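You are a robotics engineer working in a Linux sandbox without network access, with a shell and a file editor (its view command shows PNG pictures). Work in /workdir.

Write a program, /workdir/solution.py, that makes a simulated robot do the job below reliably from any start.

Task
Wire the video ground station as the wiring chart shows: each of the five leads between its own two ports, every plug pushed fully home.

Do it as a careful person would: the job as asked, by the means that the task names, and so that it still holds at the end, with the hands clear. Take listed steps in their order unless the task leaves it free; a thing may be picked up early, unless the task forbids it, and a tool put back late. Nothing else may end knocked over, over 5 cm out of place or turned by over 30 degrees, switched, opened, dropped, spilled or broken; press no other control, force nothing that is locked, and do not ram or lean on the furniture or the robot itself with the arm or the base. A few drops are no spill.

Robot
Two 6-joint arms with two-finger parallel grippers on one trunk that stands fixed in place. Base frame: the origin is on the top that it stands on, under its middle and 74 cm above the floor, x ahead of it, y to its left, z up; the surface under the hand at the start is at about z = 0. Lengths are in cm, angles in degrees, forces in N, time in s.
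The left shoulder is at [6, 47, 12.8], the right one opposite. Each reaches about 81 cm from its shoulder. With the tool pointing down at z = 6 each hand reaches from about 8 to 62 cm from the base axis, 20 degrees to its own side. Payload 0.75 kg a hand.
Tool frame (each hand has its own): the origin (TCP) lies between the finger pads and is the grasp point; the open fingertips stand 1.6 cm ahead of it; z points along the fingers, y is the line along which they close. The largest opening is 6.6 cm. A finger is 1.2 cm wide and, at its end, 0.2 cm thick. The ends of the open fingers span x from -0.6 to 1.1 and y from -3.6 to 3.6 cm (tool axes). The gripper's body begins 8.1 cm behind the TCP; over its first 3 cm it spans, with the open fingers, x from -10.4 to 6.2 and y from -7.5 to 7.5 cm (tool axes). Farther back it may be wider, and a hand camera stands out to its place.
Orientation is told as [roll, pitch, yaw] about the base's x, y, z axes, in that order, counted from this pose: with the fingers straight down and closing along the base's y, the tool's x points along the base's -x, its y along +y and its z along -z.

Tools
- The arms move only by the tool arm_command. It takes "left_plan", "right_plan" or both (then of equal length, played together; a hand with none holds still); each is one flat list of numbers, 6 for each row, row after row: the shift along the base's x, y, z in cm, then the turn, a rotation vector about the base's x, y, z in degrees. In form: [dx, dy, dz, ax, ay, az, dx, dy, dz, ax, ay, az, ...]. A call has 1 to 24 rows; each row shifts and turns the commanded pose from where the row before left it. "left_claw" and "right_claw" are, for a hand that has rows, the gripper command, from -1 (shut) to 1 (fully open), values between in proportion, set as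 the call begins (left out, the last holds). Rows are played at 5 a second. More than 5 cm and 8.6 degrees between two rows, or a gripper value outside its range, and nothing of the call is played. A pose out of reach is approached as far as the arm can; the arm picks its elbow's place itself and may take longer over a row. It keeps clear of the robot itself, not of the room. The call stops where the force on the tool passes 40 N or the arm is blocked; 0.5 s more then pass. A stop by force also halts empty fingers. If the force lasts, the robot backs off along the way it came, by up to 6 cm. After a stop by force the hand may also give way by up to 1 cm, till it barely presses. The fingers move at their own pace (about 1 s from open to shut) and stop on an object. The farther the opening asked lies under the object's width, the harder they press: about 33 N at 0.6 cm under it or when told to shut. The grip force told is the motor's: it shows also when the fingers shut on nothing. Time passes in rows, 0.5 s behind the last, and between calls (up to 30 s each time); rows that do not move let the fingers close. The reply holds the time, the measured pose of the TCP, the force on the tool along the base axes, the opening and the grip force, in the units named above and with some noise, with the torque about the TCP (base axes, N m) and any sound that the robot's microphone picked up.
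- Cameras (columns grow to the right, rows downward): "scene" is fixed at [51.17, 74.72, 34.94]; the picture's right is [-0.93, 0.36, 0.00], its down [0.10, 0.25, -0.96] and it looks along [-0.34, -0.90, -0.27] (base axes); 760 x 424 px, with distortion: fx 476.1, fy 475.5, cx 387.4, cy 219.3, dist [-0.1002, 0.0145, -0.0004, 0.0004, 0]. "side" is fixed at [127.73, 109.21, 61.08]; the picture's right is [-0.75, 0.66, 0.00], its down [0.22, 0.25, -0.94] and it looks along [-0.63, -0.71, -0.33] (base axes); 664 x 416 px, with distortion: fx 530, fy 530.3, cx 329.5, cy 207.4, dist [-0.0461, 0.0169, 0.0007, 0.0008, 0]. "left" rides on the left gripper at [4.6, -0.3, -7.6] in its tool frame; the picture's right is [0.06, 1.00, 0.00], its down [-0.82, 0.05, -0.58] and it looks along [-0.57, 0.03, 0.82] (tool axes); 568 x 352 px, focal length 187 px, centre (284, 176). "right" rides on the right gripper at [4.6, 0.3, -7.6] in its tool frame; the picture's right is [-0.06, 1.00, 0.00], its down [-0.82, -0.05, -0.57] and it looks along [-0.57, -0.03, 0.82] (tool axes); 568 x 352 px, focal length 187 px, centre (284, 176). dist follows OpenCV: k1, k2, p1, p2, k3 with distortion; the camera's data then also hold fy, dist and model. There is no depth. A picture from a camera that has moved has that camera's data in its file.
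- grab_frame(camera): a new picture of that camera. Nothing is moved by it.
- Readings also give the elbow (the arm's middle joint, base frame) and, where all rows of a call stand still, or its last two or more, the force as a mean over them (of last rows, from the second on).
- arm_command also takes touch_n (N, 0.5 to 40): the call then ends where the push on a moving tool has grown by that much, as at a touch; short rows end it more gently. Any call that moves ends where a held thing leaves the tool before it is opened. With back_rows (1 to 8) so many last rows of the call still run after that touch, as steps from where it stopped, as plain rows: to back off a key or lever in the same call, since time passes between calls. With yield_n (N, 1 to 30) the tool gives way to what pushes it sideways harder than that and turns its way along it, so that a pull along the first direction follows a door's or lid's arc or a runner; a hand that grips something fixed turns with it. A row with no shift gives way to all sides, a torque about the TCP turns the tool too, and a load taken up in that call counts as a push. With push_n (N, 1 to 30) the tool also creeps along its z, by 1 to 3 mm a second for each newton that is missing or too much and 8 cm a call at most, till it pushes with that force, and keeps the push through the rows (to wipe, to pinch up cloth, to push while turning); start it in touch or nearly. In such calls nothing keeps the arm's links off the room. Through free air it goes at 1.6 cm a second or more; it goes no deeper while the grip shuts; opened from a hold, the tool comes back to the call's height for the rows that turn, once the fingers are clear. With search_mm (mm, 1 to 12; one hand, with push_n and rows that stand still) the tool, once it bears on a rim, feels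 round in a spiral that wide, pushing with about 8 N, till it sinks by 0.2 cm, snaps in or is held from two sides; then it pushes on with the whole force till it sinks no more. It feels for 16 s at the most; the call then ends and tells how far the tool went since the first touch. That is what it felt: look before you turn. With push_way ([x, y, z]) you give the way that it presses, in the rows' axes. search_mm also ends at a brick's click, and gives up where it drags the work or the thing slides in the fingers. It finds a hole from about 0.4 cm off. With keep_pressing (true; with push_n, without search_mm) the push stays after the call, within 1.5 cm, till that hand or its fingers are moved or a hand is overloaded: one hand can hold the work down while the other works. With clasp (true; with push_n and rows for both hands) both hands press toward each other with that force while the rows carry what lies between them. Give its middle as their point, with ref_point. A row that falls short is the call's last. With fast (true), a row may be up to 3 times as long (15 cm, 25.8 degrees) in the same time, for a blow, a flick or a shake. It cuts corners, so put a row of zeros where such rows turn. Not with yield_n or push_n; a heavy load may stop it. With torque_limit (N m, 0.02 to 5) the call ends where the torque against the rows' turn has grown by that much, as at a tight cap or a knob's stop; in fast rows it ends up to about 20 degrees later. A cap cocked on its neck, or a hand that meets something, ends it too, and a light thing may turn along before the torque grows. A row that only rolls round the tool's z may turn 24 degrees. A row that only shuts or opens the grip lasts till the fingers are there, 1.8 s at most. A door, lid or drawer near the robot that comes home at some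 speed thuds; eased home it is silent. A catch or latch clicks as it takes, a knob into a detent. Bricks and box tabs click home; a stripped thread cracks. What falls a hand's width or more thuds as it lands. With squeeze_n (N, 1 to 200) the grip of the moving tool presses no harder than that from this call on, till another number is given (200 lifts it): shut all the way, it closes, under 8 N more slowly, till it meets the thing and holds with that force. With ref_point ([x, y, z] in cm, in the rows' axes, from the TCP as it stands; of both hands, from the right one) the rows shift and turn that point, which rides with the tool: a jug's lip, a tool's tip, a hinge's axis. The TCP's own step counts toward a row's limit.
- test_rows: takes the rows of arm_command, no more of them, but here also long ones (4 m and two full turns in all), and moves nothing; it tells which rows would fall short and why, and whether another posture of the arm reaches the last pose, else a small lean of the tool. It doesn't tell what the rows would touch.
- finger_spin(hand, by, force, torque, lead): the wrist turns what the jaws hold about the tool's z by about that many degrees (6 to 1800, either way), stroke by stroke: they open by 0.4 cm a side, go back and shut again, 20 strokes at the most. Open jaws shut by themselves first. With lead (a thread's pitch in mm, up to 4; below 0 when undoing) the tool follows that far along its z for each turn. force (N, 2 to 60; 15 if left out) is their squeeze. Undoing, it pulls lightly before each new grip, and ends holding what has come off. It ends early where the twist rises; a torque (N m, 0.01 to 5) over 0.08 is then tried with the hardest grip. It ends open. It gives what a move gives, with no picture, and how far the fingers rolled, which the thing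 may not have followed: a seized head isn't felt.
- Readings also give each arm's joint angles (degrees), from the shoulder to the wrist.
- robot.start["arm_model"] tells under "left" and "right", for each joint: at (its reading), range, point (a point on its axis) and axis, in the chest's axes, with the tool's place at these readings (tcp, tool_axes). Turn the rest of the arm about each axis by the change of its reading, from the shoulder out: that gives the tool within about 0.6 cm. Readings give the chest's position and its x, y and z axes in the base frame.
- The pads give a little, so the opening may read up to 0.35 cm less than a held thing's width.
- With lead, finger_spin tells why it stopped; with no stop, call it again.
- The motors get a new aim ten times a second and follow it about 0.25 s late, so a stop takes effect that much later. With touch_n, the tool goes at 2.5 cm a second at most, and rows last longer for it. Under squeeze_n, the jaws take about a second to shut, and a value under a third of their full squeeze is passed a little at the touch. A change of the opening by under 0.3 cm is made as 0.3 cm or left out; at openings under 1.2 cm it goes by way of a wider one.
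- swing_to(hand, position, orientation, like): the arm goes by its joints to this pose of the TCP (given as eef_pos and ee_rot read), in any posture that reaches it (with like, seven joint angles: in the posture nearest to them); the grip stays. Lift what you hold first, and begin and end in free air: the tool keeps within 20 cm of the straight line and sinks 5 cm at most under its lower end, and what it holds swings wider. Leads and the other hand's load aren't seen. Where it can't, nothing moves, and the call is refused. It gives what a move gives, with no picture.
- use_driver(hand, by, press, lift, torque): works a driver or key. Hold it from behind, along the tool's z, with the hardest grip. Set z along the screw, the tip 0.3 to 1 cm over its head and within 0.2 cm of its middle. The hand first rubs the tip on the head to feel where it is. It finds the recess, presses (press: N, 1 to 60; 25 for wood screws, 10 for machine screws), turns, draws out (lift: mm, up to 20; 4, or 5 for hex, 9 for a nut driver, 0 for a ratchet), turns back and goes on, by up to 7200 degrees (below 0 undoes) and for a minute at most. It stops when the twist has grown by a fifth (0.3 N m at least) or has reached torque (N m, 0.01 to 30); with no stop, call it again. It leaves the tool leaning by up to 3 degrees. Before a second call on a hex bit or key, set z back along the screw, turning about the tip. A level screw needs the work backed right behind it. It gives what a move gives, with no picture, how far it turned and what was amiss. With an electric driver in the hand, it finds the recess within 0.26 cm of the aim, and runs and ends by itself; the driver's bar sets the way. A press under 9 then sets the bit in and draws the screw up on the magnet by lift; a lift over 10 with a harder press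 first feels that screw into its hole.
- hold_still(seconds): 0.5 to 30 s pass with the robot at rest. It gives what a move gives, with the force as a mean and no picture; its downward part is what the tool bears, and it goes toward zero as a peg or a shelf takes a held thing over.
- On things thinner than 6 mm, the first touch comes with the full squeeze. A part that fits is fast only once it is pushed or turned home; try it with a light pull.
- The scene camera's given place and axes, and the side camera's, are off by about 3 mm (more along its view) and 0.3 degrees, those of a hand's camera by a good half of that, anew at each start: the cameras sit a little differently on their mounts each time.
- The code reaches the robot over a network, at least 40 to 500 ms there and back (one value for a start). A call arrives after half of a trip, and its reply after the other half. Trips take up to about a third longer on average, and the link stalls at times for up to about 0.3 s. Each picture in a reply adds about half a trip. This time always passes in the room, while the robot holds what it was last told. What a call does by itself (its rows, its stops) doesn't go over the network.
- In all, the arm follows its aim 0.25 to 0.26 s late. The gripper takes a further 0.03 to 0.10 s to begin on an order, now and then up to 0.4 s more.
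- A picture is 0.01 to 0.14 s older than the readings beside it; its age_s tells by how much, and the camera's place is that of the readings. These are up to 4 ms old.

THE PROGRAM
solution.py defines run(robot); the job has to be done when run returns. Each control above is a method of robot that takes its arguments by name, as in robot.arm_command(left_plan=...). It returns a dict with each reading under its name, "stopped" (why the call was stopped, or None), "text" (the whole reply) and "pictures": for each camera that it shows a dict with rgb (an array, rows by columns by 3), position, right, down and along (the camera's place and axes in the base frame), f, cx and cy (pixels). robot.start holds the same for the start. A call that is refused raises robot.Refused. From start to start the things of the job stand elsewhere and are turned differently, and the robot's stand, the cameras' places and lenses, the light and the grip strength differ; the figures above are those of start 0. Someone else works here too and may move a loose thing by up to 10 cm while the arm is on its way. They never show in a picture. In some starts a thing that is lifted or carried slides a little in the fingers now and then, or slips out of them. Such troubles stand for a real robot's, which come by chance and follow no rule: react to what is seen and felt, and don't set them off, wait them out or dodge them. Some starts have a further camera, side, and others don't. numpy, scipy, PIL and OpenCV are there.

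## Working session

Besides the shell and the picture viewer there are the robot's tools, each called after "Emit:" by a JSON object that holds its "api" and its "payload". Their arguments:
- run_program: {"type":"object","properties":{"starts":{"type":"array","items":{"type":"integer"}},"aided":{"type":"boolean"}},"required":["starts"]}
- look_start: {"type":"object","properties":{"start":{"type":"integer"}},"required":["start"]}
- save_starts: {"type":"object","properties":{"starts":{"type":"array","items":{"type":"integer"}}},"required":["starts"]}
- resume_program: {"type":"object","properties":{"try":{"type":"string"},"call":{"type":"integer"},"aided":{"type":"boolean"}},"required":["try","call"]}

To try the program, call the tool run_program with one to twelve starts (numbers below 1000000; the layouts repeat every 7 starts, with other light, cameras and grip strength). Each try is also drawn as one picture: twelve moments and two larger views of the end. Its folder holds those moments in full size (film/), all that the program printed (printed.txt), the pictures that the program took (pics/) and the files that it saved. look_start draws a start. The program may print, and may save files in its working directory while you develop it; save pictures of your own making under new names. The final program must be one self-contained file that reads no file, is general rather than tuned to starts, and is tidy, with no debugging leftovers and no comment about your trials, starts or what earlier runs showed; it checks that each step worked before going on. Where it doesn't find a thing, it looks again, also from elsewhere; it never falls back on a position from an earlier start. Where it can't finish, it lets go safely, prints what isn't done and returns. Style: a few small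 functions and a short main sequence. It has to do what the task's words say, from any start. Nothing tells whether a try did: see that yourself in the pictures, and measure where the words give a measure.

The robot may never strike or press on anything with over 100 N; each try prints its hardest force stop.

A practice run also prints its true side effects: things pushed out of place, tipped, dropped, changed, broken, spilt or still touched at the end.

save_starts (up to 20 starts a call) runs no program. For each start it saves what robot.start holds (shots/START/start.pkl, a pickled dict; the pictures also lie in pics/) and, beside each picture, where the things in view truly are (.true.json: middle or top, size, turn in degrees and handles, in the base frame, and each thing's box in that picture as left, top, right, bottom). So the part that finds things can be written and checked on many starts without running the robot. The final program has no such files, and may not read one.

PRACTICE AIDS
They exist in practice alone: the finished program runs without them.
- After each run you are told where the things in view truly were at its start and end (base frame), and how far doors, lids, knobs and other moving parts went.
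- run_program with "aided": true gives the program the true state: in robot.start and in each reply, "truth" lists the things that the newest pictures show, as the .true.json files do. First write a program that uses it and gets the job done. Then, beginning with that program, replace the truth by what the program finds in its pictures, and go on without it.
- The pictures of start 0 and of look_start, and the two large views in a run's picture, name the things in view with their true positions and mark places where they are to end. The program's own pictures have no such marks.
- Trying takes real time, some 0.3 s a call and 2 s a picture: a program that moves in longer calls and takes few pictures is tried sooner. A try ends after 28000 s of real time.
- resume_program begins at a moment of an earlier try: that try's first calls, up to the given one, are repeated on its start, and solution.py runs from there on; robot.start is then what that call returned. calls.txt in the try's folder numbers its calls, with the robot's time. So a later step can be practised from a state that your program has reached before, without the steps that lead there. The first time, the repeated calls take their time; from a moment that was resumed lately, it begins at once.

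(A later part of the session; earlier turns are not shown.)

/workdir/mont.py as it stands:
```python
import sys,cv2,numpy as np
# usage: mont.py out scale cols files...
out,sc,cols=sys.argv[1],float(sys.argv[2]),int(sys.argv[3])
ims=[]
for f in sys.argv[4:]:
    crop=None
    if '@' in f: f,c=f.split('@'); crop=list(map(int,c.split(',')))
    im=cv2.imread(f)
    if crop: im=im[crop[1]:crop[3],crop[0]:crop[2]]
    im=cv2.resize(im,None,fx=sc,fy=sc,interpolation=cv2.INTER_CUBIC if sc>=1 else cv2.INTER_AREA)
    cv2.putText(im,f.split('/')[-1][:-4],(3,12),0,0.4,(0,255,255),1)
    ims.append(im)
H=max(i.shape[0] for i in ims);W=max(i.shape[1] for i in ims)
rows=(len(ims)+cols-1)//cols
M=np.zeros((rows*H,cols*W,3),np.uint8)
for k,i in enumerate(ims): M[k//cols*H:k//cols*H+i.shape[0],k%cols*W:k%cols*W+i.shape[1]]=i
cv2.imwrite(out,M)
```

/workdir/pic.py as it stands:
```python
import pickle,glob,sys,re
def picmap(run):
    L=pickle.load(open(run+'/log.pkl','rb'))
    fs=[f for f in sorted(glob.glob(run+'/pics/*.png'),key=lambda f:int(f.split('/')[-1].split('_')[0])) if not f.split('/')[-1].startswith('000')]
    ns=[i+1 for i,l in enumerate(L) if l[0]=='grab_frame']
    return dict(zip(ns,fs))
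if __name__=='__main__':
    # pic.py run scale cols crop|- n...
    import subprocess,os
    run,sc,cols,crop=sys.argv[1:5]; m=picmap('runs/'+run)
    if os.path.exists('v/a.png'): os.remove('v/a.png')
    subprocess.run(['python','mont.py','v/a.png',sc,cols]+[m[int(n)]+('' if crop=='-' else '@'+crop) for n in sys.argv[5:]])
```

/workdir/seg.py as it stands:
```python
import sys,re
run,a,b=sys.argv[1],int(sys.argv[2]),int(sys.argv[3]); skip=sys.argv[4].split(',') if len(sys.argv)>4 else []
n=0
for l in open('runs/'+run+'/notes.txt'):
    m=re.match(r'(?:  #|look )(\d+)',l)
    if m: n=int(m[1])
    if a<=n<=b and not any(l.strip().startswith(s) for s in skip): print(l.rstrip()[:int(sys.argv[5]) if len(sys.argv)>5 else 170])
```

```bash
cd /workdir && python seg.py 023_start9 36 58 'cand' 260; echo; python seg.py 023_start7 176 200 'cand,look' 220
```

```text
  #36 t=56 r 2x [-0.04  0.06 -2.42 -0.92  0.65  0.22] p=[22.02, -4.52, 3.33] r=[2.1, -30.6, -168.9] F=[-4.4, -7.2, 1.6] o=2.89 w=-135.4
look 37 (960, 1575) tcp [22.01 -4.16  3.71] twist [ 1.69  0.05 -0.76] off [-0.01  0.36  0.38]
refit 1.00 [21.85 -4.18  0.67] hd 191.3 pitch 0.7 TRUE d=[ 0.14 -0.05  0.17] yaw 191.0 pitch 0
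  #38 t=58 r 4x [-0.02  0.03 -1.27  0.21 -0.28 -0.1 ] p=[22.22, -4.16, 2.31] r=[1.3, -29.7, -168.8] F=[1.8, 1.6, 2.5] o=2.89 w=-135.8
  #39 t=59 r 1x [-0.11 -0.17 -0.13  0.    0.    0.  ] p=[22.07, -4.35, 1.94] r=[1.5, -29.8, -169.0] F=[1.0, 3.9, 1.3] o=2.89 w=-135.9
  #40 t=59 r 1x [-0.03 -0.07 -0.13  0.    0.    0.  ] p=[22.07, -4.36, 1.92] r=[1.5, -29.9, -169.1] F=[5.6, 7.8, 9.5] o=2.89 w=-135.9
  #41 t=60 r 1x [0.  0.  0.1 0.  0.  0. ] p=[22.07, -4.36, 1.92] r=[1.5, -29.9, -169.1] F=[5.2, 7.7, 7.8] o=2.89 w=-135.9
  #42 t=62 r 2x [0. 0. 0. 0. 0. 0.] p=[22.14, -4.51, 1.88] r=[1.8, -30.0, -169.3] F=[5.2, 5.2, 8.3] o=2.11 w=-135.9
  #43 t=62 r 1x [-0.14  0.02  0.18 -0.15  0.25  0.47] p=[21.91, -4.53, 1.94] r=[1.7, -30.2, -168.6] F=[-2.1, -3.8, 0.9] o=2.07 w=-136.3
  #44 t=63 r 1x [ 0.05  0.02 -0.13  0.    0.    0.  ] p=[21.88, -4.53, 1.92] r=[1.7, -30.2, -168.5] F=[-2.9, -4.3, 3.0] o=2.07 w=-136.3
  #45 t=64 r 1x [ 0.06  0.02 -0.13  0.    0.    0.  ] p=[21.88, -4.52, 1.92] r=[1.7, -30.2, -168.5] F=[-4.7, -6.6, 3.7] o=2.07 w=-136.3
  #46 t=65 r 1x [ 0.06  0.01 -0.13  0.    0.    0.  ] p=[21.88, -4.52, 1.92] r=[1.7, -30.3, -168.5] F=[-3.5, -7.7, 6.7] o=2.11 w=-136.3
  #47 t=66 r 1x [0.  0.  0.1 0.  0.  0. ] p=[21.88, -4.52, 1.92] r=[1.7, -30.3, -168.5] F=[-3.5, -7.7, 4.4] o=2.11 w=-136.3
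bottom [-0.12 -0.03  0.36  0.19  0.04  0.29]
  #48 t=67 r 2x [0. 0. 0. 0. 0. 0.] p=[21.9, -4.52, 1.91] r=[1.8, -30.2, -168.7] F=[0.1, 0.4, 6.6] o=1.67 w=-136.2
look 49 (818, 1358) tcp [21.9  -4.12  2.27] twist [ 1.67  0.07 -0.77] off [0.   0.4  0.36]
refit 0.93 [21.75 -4.09  0.58] hd 190.7 pitch 0.1 TRUE d=[ 0.04 -0.06  0.08] yaw 191.0 pitch 0
held [21.71 -4.09  0.55] hd 190.7 pitch -0.1 TRUE d=[ 0.   -0.06  0.05] yaw 191.0 pitch 0
  #50 t=70 r 11x [ -3.86  -3.71   3.05  -0.    -0.08 -10.72] p=[20.45, -6.09, 6.01] r=[3.1, -30.6, -173.2] F=[-2.7, -2.4, -0.4] o=0.0 w=-131.5 ['stopped in row 6 (right hand): the held thing left the tool; the commanded pose is now the measured one']
  #51 t=71 r 2x [0. 0. 0. 0. 0. 0.] p=[20.45, -6.09, 6.02] r=[3.1, -30.6, -173.2] F=[-1.5, -1.8, -0.9] o=2.89 w=-131.5
  #52 t=73 r 5x [0.5 0.  4.  0.  0.  0. ] p=[20.75, -6.11, 8.9] r=[4.4, -31.6, -173.6] F=[0.0, 0.0, -3.8] o=2.89 w=-129.6
PRINT white lead, recorder 5 V: the plug did not get to the port
  #53 t=74 r 6x [-5.28 -2.05 -1.15  2.53 -6.35 -7.81] p=[15.73, -7.97, 8.51] r=[1.2, -24.3, -179.8] F=[4.1, 8.1, -1.4] o=2.89 w=-121.7
look 54 (1156, 1961) tcp [15.63 -7.62  9.  ] twist [ 1.64 -0.03 -0.74] off [-0.1   0.35  0.49]
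at_port recorder 5 V 0.14 [-0.77  0.01 -0.  ] [14.73 -7.77  3.6 ] hd 180.2 pitch 0.0 TRUE d=[-6.98 -2.45  3.1 ] yaw 199.0 pitch 0
  #55 t=76 r 4x [ 1.34 -1.14  0.6  -0.54  0.74  0.05] p=[17.01, -9.05, 9.23] r=[1.7, -24.7, 179.8] F=[2.1, 6.8, -1.4] o=2.89 w=-123.0
look 56 (1285, 2065) tcp [16.93 -8.71  9.68] twist [ 1.68  0.08 -0.75] off [-0.08  0.34  0.45]
at_port recorder 5 V 0.11 [-0.8   0.04 -0.  ] [14.77 -7.81  3.6 ] hd 179.9 pitch 0.0 TRUE d=[-6.94 -2.49  3.1 ] yaw 199.0 pitch 0
  #57 t=78 r 2x [0. 0. 0. 0. 0. 0.] p=[17.0, -9.06, 9.24] r=[1.7, -24.7, 179.8] F=[0.4, 1.3, -0.5] o=6.6 w=-123.0
  #58 t=81 r 8x [ 4.66  8.72  2.31 -0.16 -9.79  0.23] p=[21.66, -0.61, 11.78] r=[1.5, -14.9, -179.9] F=[-4.4, -9.3, -2.5] o=6.6 w=-114.9

refit 0.94 [28.65 -2.54  0.87] hd 169.9 pitch 3.0 TRUE d=[ 0.03 -0.02  0.17] yaw 170.0 pitch 3
  #177 t=264 r 2x [ 0.22  0.43 -1.61  2.91  2.1   2.41] p=[28.53, -1.69, 4.97] r=[-5.7, -37.7, 167.9] F=[-0.1, 0.6, 2.9] o=2.46 w=-123.5
refit 0.95 [28.65 -2.55  0.84] hd 170.1 pitch 3.9 TRUE d=[ 0.03 -0.03  0.14] yaw 170.0 pitch 3
  #179 t=266 r 3x [ 0.37  0.03 -0.78  0.5  -1.03 -0.51] p=[28.91, -1.53, 4.37] r=[-6.8, -37.1, 168.0] F=[0.2, 1.9, 2.5] o=2.46 w=-124.3
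  #180 t=267 r 1x [-0.   -0.06 -0.13  0.    0.    0.  ] p=[28.94, -1.58, 4.24] r=[-6.8, -37.0, 167.9] F=[0.7, 0.8, 1.4] o=2.46 w=-124.3
  #181 t=268 r 1x [-0.02 -0.04 -0.13  0.    0.    0.  ] p=[28.92, -1.71, 3.99] r=[-6.7, -37.1, 167.8] F=[1.5, 2.1, 2.0] o=2.46 w=-124.7
  #182 t=269 r 1x [-0.01  0.03 -0.13  0.    0.    0.  ] p=[28.92, -1.72, 3.97] r=[-6.7, -37.0, 167.8] F=[-1.1, -2.0, 3.1] o=2.46 w=-124.7
  #183 t=270 r 1x [-0.01  0.03 -0.13  0.    0.    0.  ] p=[28.95, -1.7, 3.94] r=[-6.8, -37.0, 167.8] F=[-1.1, -2.7, 3.5] o=2.46 w=-124.7
  #184 t=271 r 1x [-0.02  0.02 -0.13  0.    0.    0.  ] p=[29.02, -1.67, 3.9] r=[-7.0, -36.9, 167.9] F=[1.8, 1.2, 3.4] o=2.49 w=-124.8
  #185 t=272 r 1x [-0.06  0.01 -0.13  0.    0.    0.  ] p=[29.14, -1.7, 3.76] r=[-7.0, -36.8, 167.6] F=[-1.0, -1.0, 2.5] o=1.71 w=-124.8
  #186 t=273 r 1x [ 0.    0.   -0.13  0.    0.    0.  ] p=[29.07, -1.72, 3.58] r=[-6.7, -36.8, 167.6] F=[-3.8, -4.1, 3.3] o=2.46 w=-124.8
  #187 t=274 r 1x [ 0.    0.   -0.13  0.    0.    0.  ] p=[29.07, -1.71, 3.58] r=[-6.7, -36.8, 167.6] F=[-2.4, -3.4, 5.3] o=2.46 w=-124.8
  #188 t=275 r 1x [ 0.    0.   -0.13  0.    0.    0.  ] p=[29.07, -1.71, 3.57] r=[-6.7, -36.8, 167.6] F=[-2.7, -5.3, 7.4] o=2.49 w=-124.8
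  #189 t=276 r 1x [0.  0.  0.1 0.  0.  0. ] p=[29.08, -1.7, 3.58] r=[-6.7, -36.8, 167.6] F=[1.1, -0.2, 8.2] o=2.49 w=-124.8
bottom [ 0.18 -0.04 -0.11  0.28 -0.03 -0.21]
  #190 t=278 r 2x [0. 0. 0. 0. 0. 0.] p=[29.09, -1.84, 3.57] r=[-6.5, -37.0, 167.0] F=[-2.9, -4.9, 5.4] o=1.15 w=-124.6
refit 0.36 [28.19 -2.63  0.88] hd 170.4 pitch -9.1 TRUE d=[ 0.97 -0.21  0.08] yaw 171.0 pitch 0
  #192 t=280 r 2x [0. 0. 0. 0. 0. 0.] p=[29.11, -1.63, 3.59] r=[-7.3, -36.8, 167.7] F=[-3.0, -2.7, 4.8] o=2.41 w=-125.1
  #193 t=281 r 5x [0.5 0.  4.  0.  0.  0. ] p=[29.14, -1.77, 5.64] r=[-4.8, -37.8, 166.7] F=[0.6, 0.9, -3.4] o=2.44 w=-122.0
PRINT red lead, hub 12 V: the plug is not where it was seen
  #194 t=284 r 10x [-13.27   3.75   4.19   0.89  -6.12   9.75] p=[16.13, 2.14, 10.31] r=[-7.2, -31.6, 178.3] F=[4.3, 9.6, -1.0] o=2.44 w=-116.3
at_port hub 12 V 0.07 [-0.02 -0.01 -0.  ] [14.16  1.05  3.61] hd 179.9 pitch 0.0 TRUE d=[-13.36   2.47   2.91] yaw 127.0 pitch 2
  #196 t=286 r 4x [ 0.64 -1.21  1.1  -1.37  0.59 -0.29] p=[16.92, 1.01, 11.42] r=[-5.9, -31.8, 177.1] F=[3.4, 8.7, -1.4] o=2.44 w=-115.8
at_port hub 12 V 0.02 [-0.09 -0.01 -0.  ] [14.22  1.05  3.61] hd 179.9 pitch 0.0 TRUE d=[-13.3    2.47   2.91] yaw 127.0 pitch 2
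  #198 t=288 r 2x [0. 0. 0. 0. 0. 0.] p=[16.93, 0.98, 11.45] r=[-5.9, -31.7, 177.1] F=[2.4, 6.7, -1.2] o=6.58 w=-115.7
  #199 t=290 r 5x [ 4.42 -0.1   2.29 -0.21 -9.43  0.46] p=[21.33, 0.76, 14.21] r=[-6.4, -22.6, 177.8] F=[-2.4, -5.0, -1.7] o=6.58 w=-114.7
```

```bash
cd /workdir && ls shots/0/pics shots/3/pics && python -c "
from PIL import Image
import glob
ims=[]
for s in range(7):
    f=sorted(glob.glob(f'shots/{s}/pics/*scene.png'))[0]
    im=Image.open(f).convert('RGB').crop((470,0,760,200)).resize((580,400),Image.LANCZOS); ims.append(im)
W=Image.new('RGB',(580*3,1200))
for i,im in enumerate(ims): W.paste(im,(580*(i%3),400*(i//3)))
W.save('v/charts.png')"; grep -hE "stopped|blocked|thud|meet" runs/023_start*/notes.txt | sed -E 's/.*\[(.stopped[^]]*)\].*/\1/' | cut -c1-170 | sed -E 's/row [0-9]+/row N/' | sort | uniq -c | sort -rn | head -20
```

```text
shots/0/pics:
000_left.json
000_left.png
000_left.true.json
000_right.json
000_right.png
000_right.true.json
000_scene.json
000_scene.png
000_scene.true.json
000_side.json
000_side.png
000_side.true.json

shots/3/pics:
000_left.json
000_left.png
000_left.true.json
000_right.json
000_right.png
000_right.true.json
000_scene.json
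000_scene.png
000_scene.true.json
000_side.json
000_side.png
000_side.true.json
      1 leaned [1.26 0.04 0.13] [ 0.2  1.9 -1.2] 35.00 True stopped in row N (right hand): the arm was blocked; the commanded pose is now the measured one
      1 leaned [1.14 0.01 0.06] [ 0.5 -2.  -1.3] 35.00 True stopped in row N (right hand): the arm was blocked; the commanded pose is now the measured one
      1 leaned [ 1.74 -0.1   0.07] [ 3.3 -6.1  2.4] 35.00 True stopped in row N (left hand): the arm was blocked; the commanded pose is now the measured one
      1 'stopped in row N (right hand): the held thing left the tool; the commanded pose is now the measured one'
      1   #408 t=594 l 2x [-2.62  0.06 -0.31  1.09  1.64 -3.13] p=[14.24, 15.48, 4.98] r=[-4.9, -34.2, -177.2] F=[3.3, -6.1, 2.4] o=1.12 w=-132.1 ['heard: snap', 'stopped in row 
      1   #262 t=342 r 2x [-2.9  -0.03 -0.39 -1.05  1.35  3.59] p=[14.12, -12.56, 4.48] r=[3.3, -43.6, 178.5] F=[0.2, 1.9, -1.2] o=1.97 w=-136.3 ['heard: snap', 'stopped in row N
      1   #110 t=171 r 2x [-3.81 -0.33 -0.55 -1.53  1.52  4.66] p=[14.02, -6.48, 6.57] r=[-6.9, -36.7, 175.7] F=[0.5, -2.0, -1.3] o=1.65 w=-128.4 ['heard: snap', 'stopped in row 
```

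View /workdir/v/charts.png

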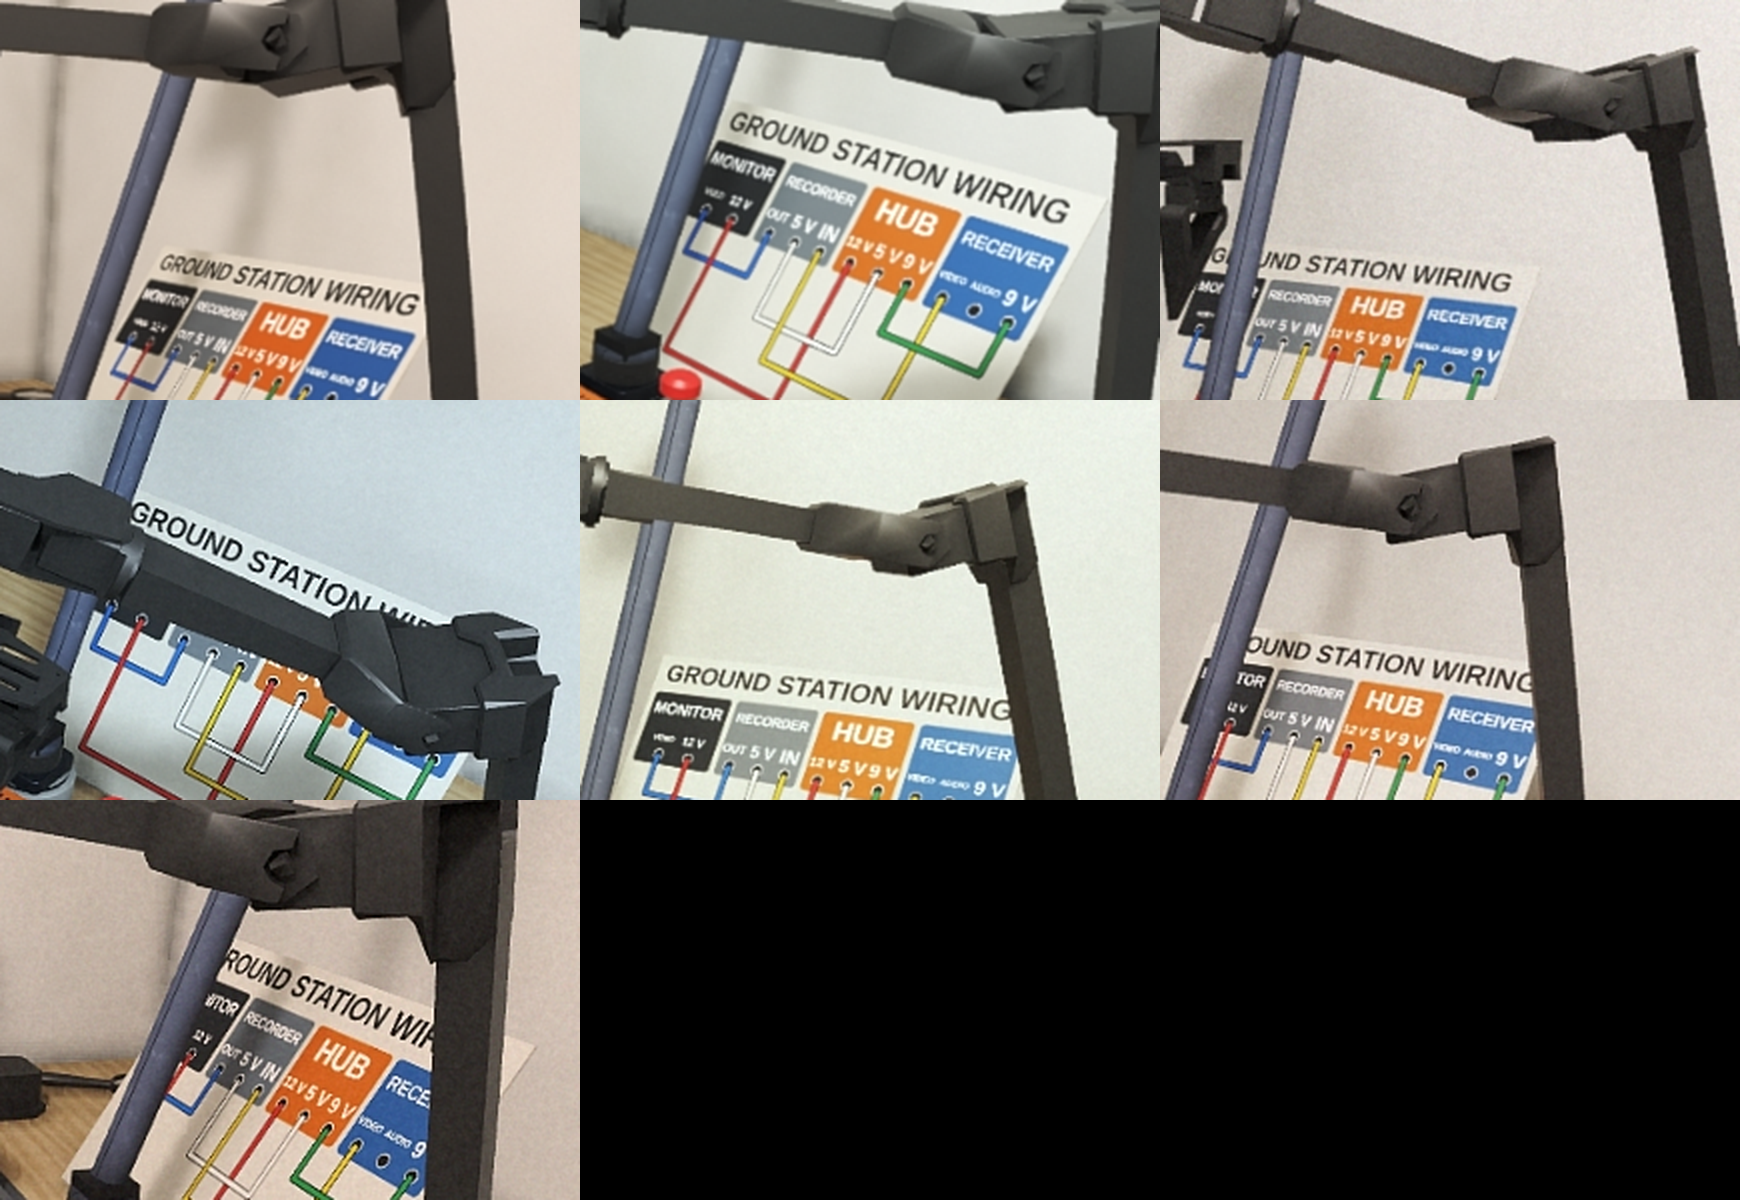

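```bash
cd /workdir && python seg.py 023_start13 200 226 'cand,look' 200 | cut -c1-210; python pic.py 023_start7 1 3 - 176 178 191 && cp v/a.png v/b.png
```

```text
  #200 t=309 r 2x [ 0.6   0.28 -1.53  0.88 -0.8   0.26] p=[18.75, -22.35, 3.9] r=[-5.0, -30.6, -178.4] F=[-2.3, -2.3, 1.5] o=3.15 w=-149.3
refit 0.96 [ 18.76 -23.11   0.69] hd 183.5 pitch 0.8 TRUE d=[ 0.07 -0.09  0.09] yaw 183.0 pitch 0
  #202 t=311 r 4x [ 0.01 -0.05 -1.32 -0.23 -0.53  0.18] p=[19.1, -22.08, 2.76] r=[-5.1, -29.9, -178.4] F=[1.3, 1.1, 3.2] o=3.15 w=-150.1
  #203 t=312 r 1x [-0.17 -0.16 -0.13  0.    0.    0.  ] p=[18.88, -22.27, 2.53] r=[-4.9, -30.0, -178.5] F=[2.2, 2.0, 2.3] o=3.15 w=-150.1
  #204 t=313 r 1x [-0.06 -0.07 -0.13  0.    0.    0.  ] p=[18.81, -22.38, 2.45] r=[-4.9, -30.0, -178.4] F=[2.0, 1.3, 1.8] o=3.15 w=-150.4
  #205 t=314 r 1x [-0.02 -0.01 -0.13  0.    0.    0.  ] p=[18.82, -22.38, 2.4] r=[-4.9, -29.9, -178.4] F=[2.5, 0.4, 1.8] o=3.15 w=-150.4
  #206 t=315 r 1x [-0.03 -0.01 -0.13  0.    0.    0.  ] p=[18.82, -22.41, 2.26] r=[-5.0, -29.7, -178.3] F=[1.7, 1.4, 2.1] o=3.15 w=-150.6
  #207 t=316 r 1x [ 0.    0.   -0.13  0.    0.    0.  ] p=[18.85, -22.37, 2.11] r=[-5.1, -29.6, -178.2] F=[0.6, 0.6, 3.2] o=3.15 w=-150.8
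  #208 t=317 r 1x [ 0.    0.   -0.13  0.    0.    0.  ] p=[18.83, -22.43, 2.05] r=[-5.1, -29.6, -178.2] F=[0.7, 0.7, 3.0] o=3.15 w=-150.9
  #209 t=318 r 1x [ 0.    0.   -0.13  0.    0.    0.  ] p=[18.82, -22.43, 2.03] r=[-5.1, -29.6, -178.2] F=[1.0, -1.0, 7.3] o=3.17 w=-150.9
  #210 t=319 r 1x [0.  0.  0.1 0.  0.  0. ] p=[18.82, -22.43, 2.03] r=[-5.2, -29.6, -178.3] F=[2.5, -0.2, 7.5] o=3.17 w=-150.9
bottom [ 0.06 -0.03 -0.05  0.51 -0.44 -0.1 ]
  #211 t=320 r 2x [0. 0. 0. 0. 0. 0.] p=[18.86, -22.7, 1.98] r=[-4.5, -29.8, -179.1] F=[4.6, -1.7, 11.8] o=1.98 w=-150.4
refit 0.85 [ 18.79 -23.33   0.64] hd 184.9 pitch 1.1 TRUE d=[-0.   -0.    0.04] yaw 185.0 pitch 0
held [ 18.74 -23.33   0.6 ] hd 185.0 pitch 0.3 TRUE d=[-0.05 -0.    0.  ] yaw 185.0 pitch 0
  #213 t=325 r 15x [-1.3  11.66  3.   -0.02  0.28 -5.  ] p=[17.58, -10.76, 4.86] r=[-5.0, -29.8, 176.8] F=[0.4, 1.0, 2.8] o=1.93 w=-132.3
find_tip [0.75 0.71 0.85 0.71 0.87] [-0.05 -0.05 -0.14] [ -0.09 -17.34  -1.97] [ 17.54 -11.38   3.16] hd 180.2 pitch 1.8 TRUE d=[-0.05 -0.06  0.86] yaw 177.0 pitch -22
  #215 t=327 r 1x [1.5 0.  0.5 0.  0.  0. ] p=[18.74, -10.98, 4.98] r=[-4.5, -30.2, 176.2] F=[-3.7, -5.1, -1.1] o=1.93 w=-132.7
  #216 t=329 r 6x [ 2.48 -0.04 -0.18  0.04  1.44  0.17] p=[21.37, -10.73, 5.26] r=[-4.9, -31.2, 177.1] F=[0.6, 2.1, 2.8] o=1.93 w=-134.9
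  #217 t=331 r 6x [-0.15 -0.29 -2.16 -0.28  0.39 -0.45] p=[21.01, -10.86, 3.3] r=[-4.9, -31.9, 176.6] F=[-0.7, 1.0, 6.9] o=1.93 w=-136.5
  #218 t=332 r 1x [ 0.11 -0.08 -0.13  0.    0.    0.  ] p=[20.98, -10.87, 3.17] r=[-5.0, -31.9, 176.8] F=[-1.8, 1.8, 5.9] o=1.93 w=-136.8
  #219 t=333 r 1x [ 0.12 -0.08 -0.13  0.    0.    0.  ] p=[21.0, -10.87, 3.03] r=[-5.1, -32.0, 177.1] F=[-0.3, 1.4, 6.4] o=1.93 w=-137.1
  #220 t=334 r 1x [ 0.11 -0.08 -0.13  0.    0.    0.  ] p=[21.03, -10.89, 2.99] r=[-5.2, -32.0, 177.1] F=[-0.6, 1.3, 7.8] o=1.93 w=-137.3
  #221 t=335 r 1x [ 0.1  -0.07 -0.13  0.    0.    0.  ] p=[21.05, -10.92, 3.02] r=[-5.3, -32.0, 177.1] F=[-1.9, 0.9, 9.9] o=1.93 w=-137.4
  #222 t=336 r 1x [ 0.09 -0.05 -0.13  0.    0.    0.  ] p=[21.09, -10.93, 3.01] r=[-5.3, -32.1, 177.0] F=[-1.7, 0.0, 13.1] o=1.93 w=-137.5
  #223 t=337 r 1x [0.  0.  0.1 0.  0.  0. ] p=[21.14, -10.95, 2.99] r=[-5.4, -32.1, 177.0] F=[-2.7, 0.5, 12.3] o=1.93 w=-137.5
  #224 t=338 r 2x [0. 0. 0. 0. 0. 0.] p=[21.79, -11.36, 2.45] r=[-4.8, -31.9, 176.1] F=[1.4, 1.0, 1.8] o=3.23 w=-137.7
  #225 t=340 r 5x [0.5 0.  4.  0.  0.  0. ] p=[21.94, -11.74, 5.21] r=[-3.0, -32.9, 175.4] F=[-0.2, -0.2, -4.6] o=3.23 w=-134.9
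PRINT blue lead, recorder OUT: the plug has shifted in the fingers
  #226 t=342 r 7x [-7.05  0.82  3.31  1.3  -6.39  2.41] p=[15.17, -10.62, 8.97] r=[-5.4, -26.1, 179.2] F=[3.8, 6.4, -0.6] o=3.23 w=-126.4
```

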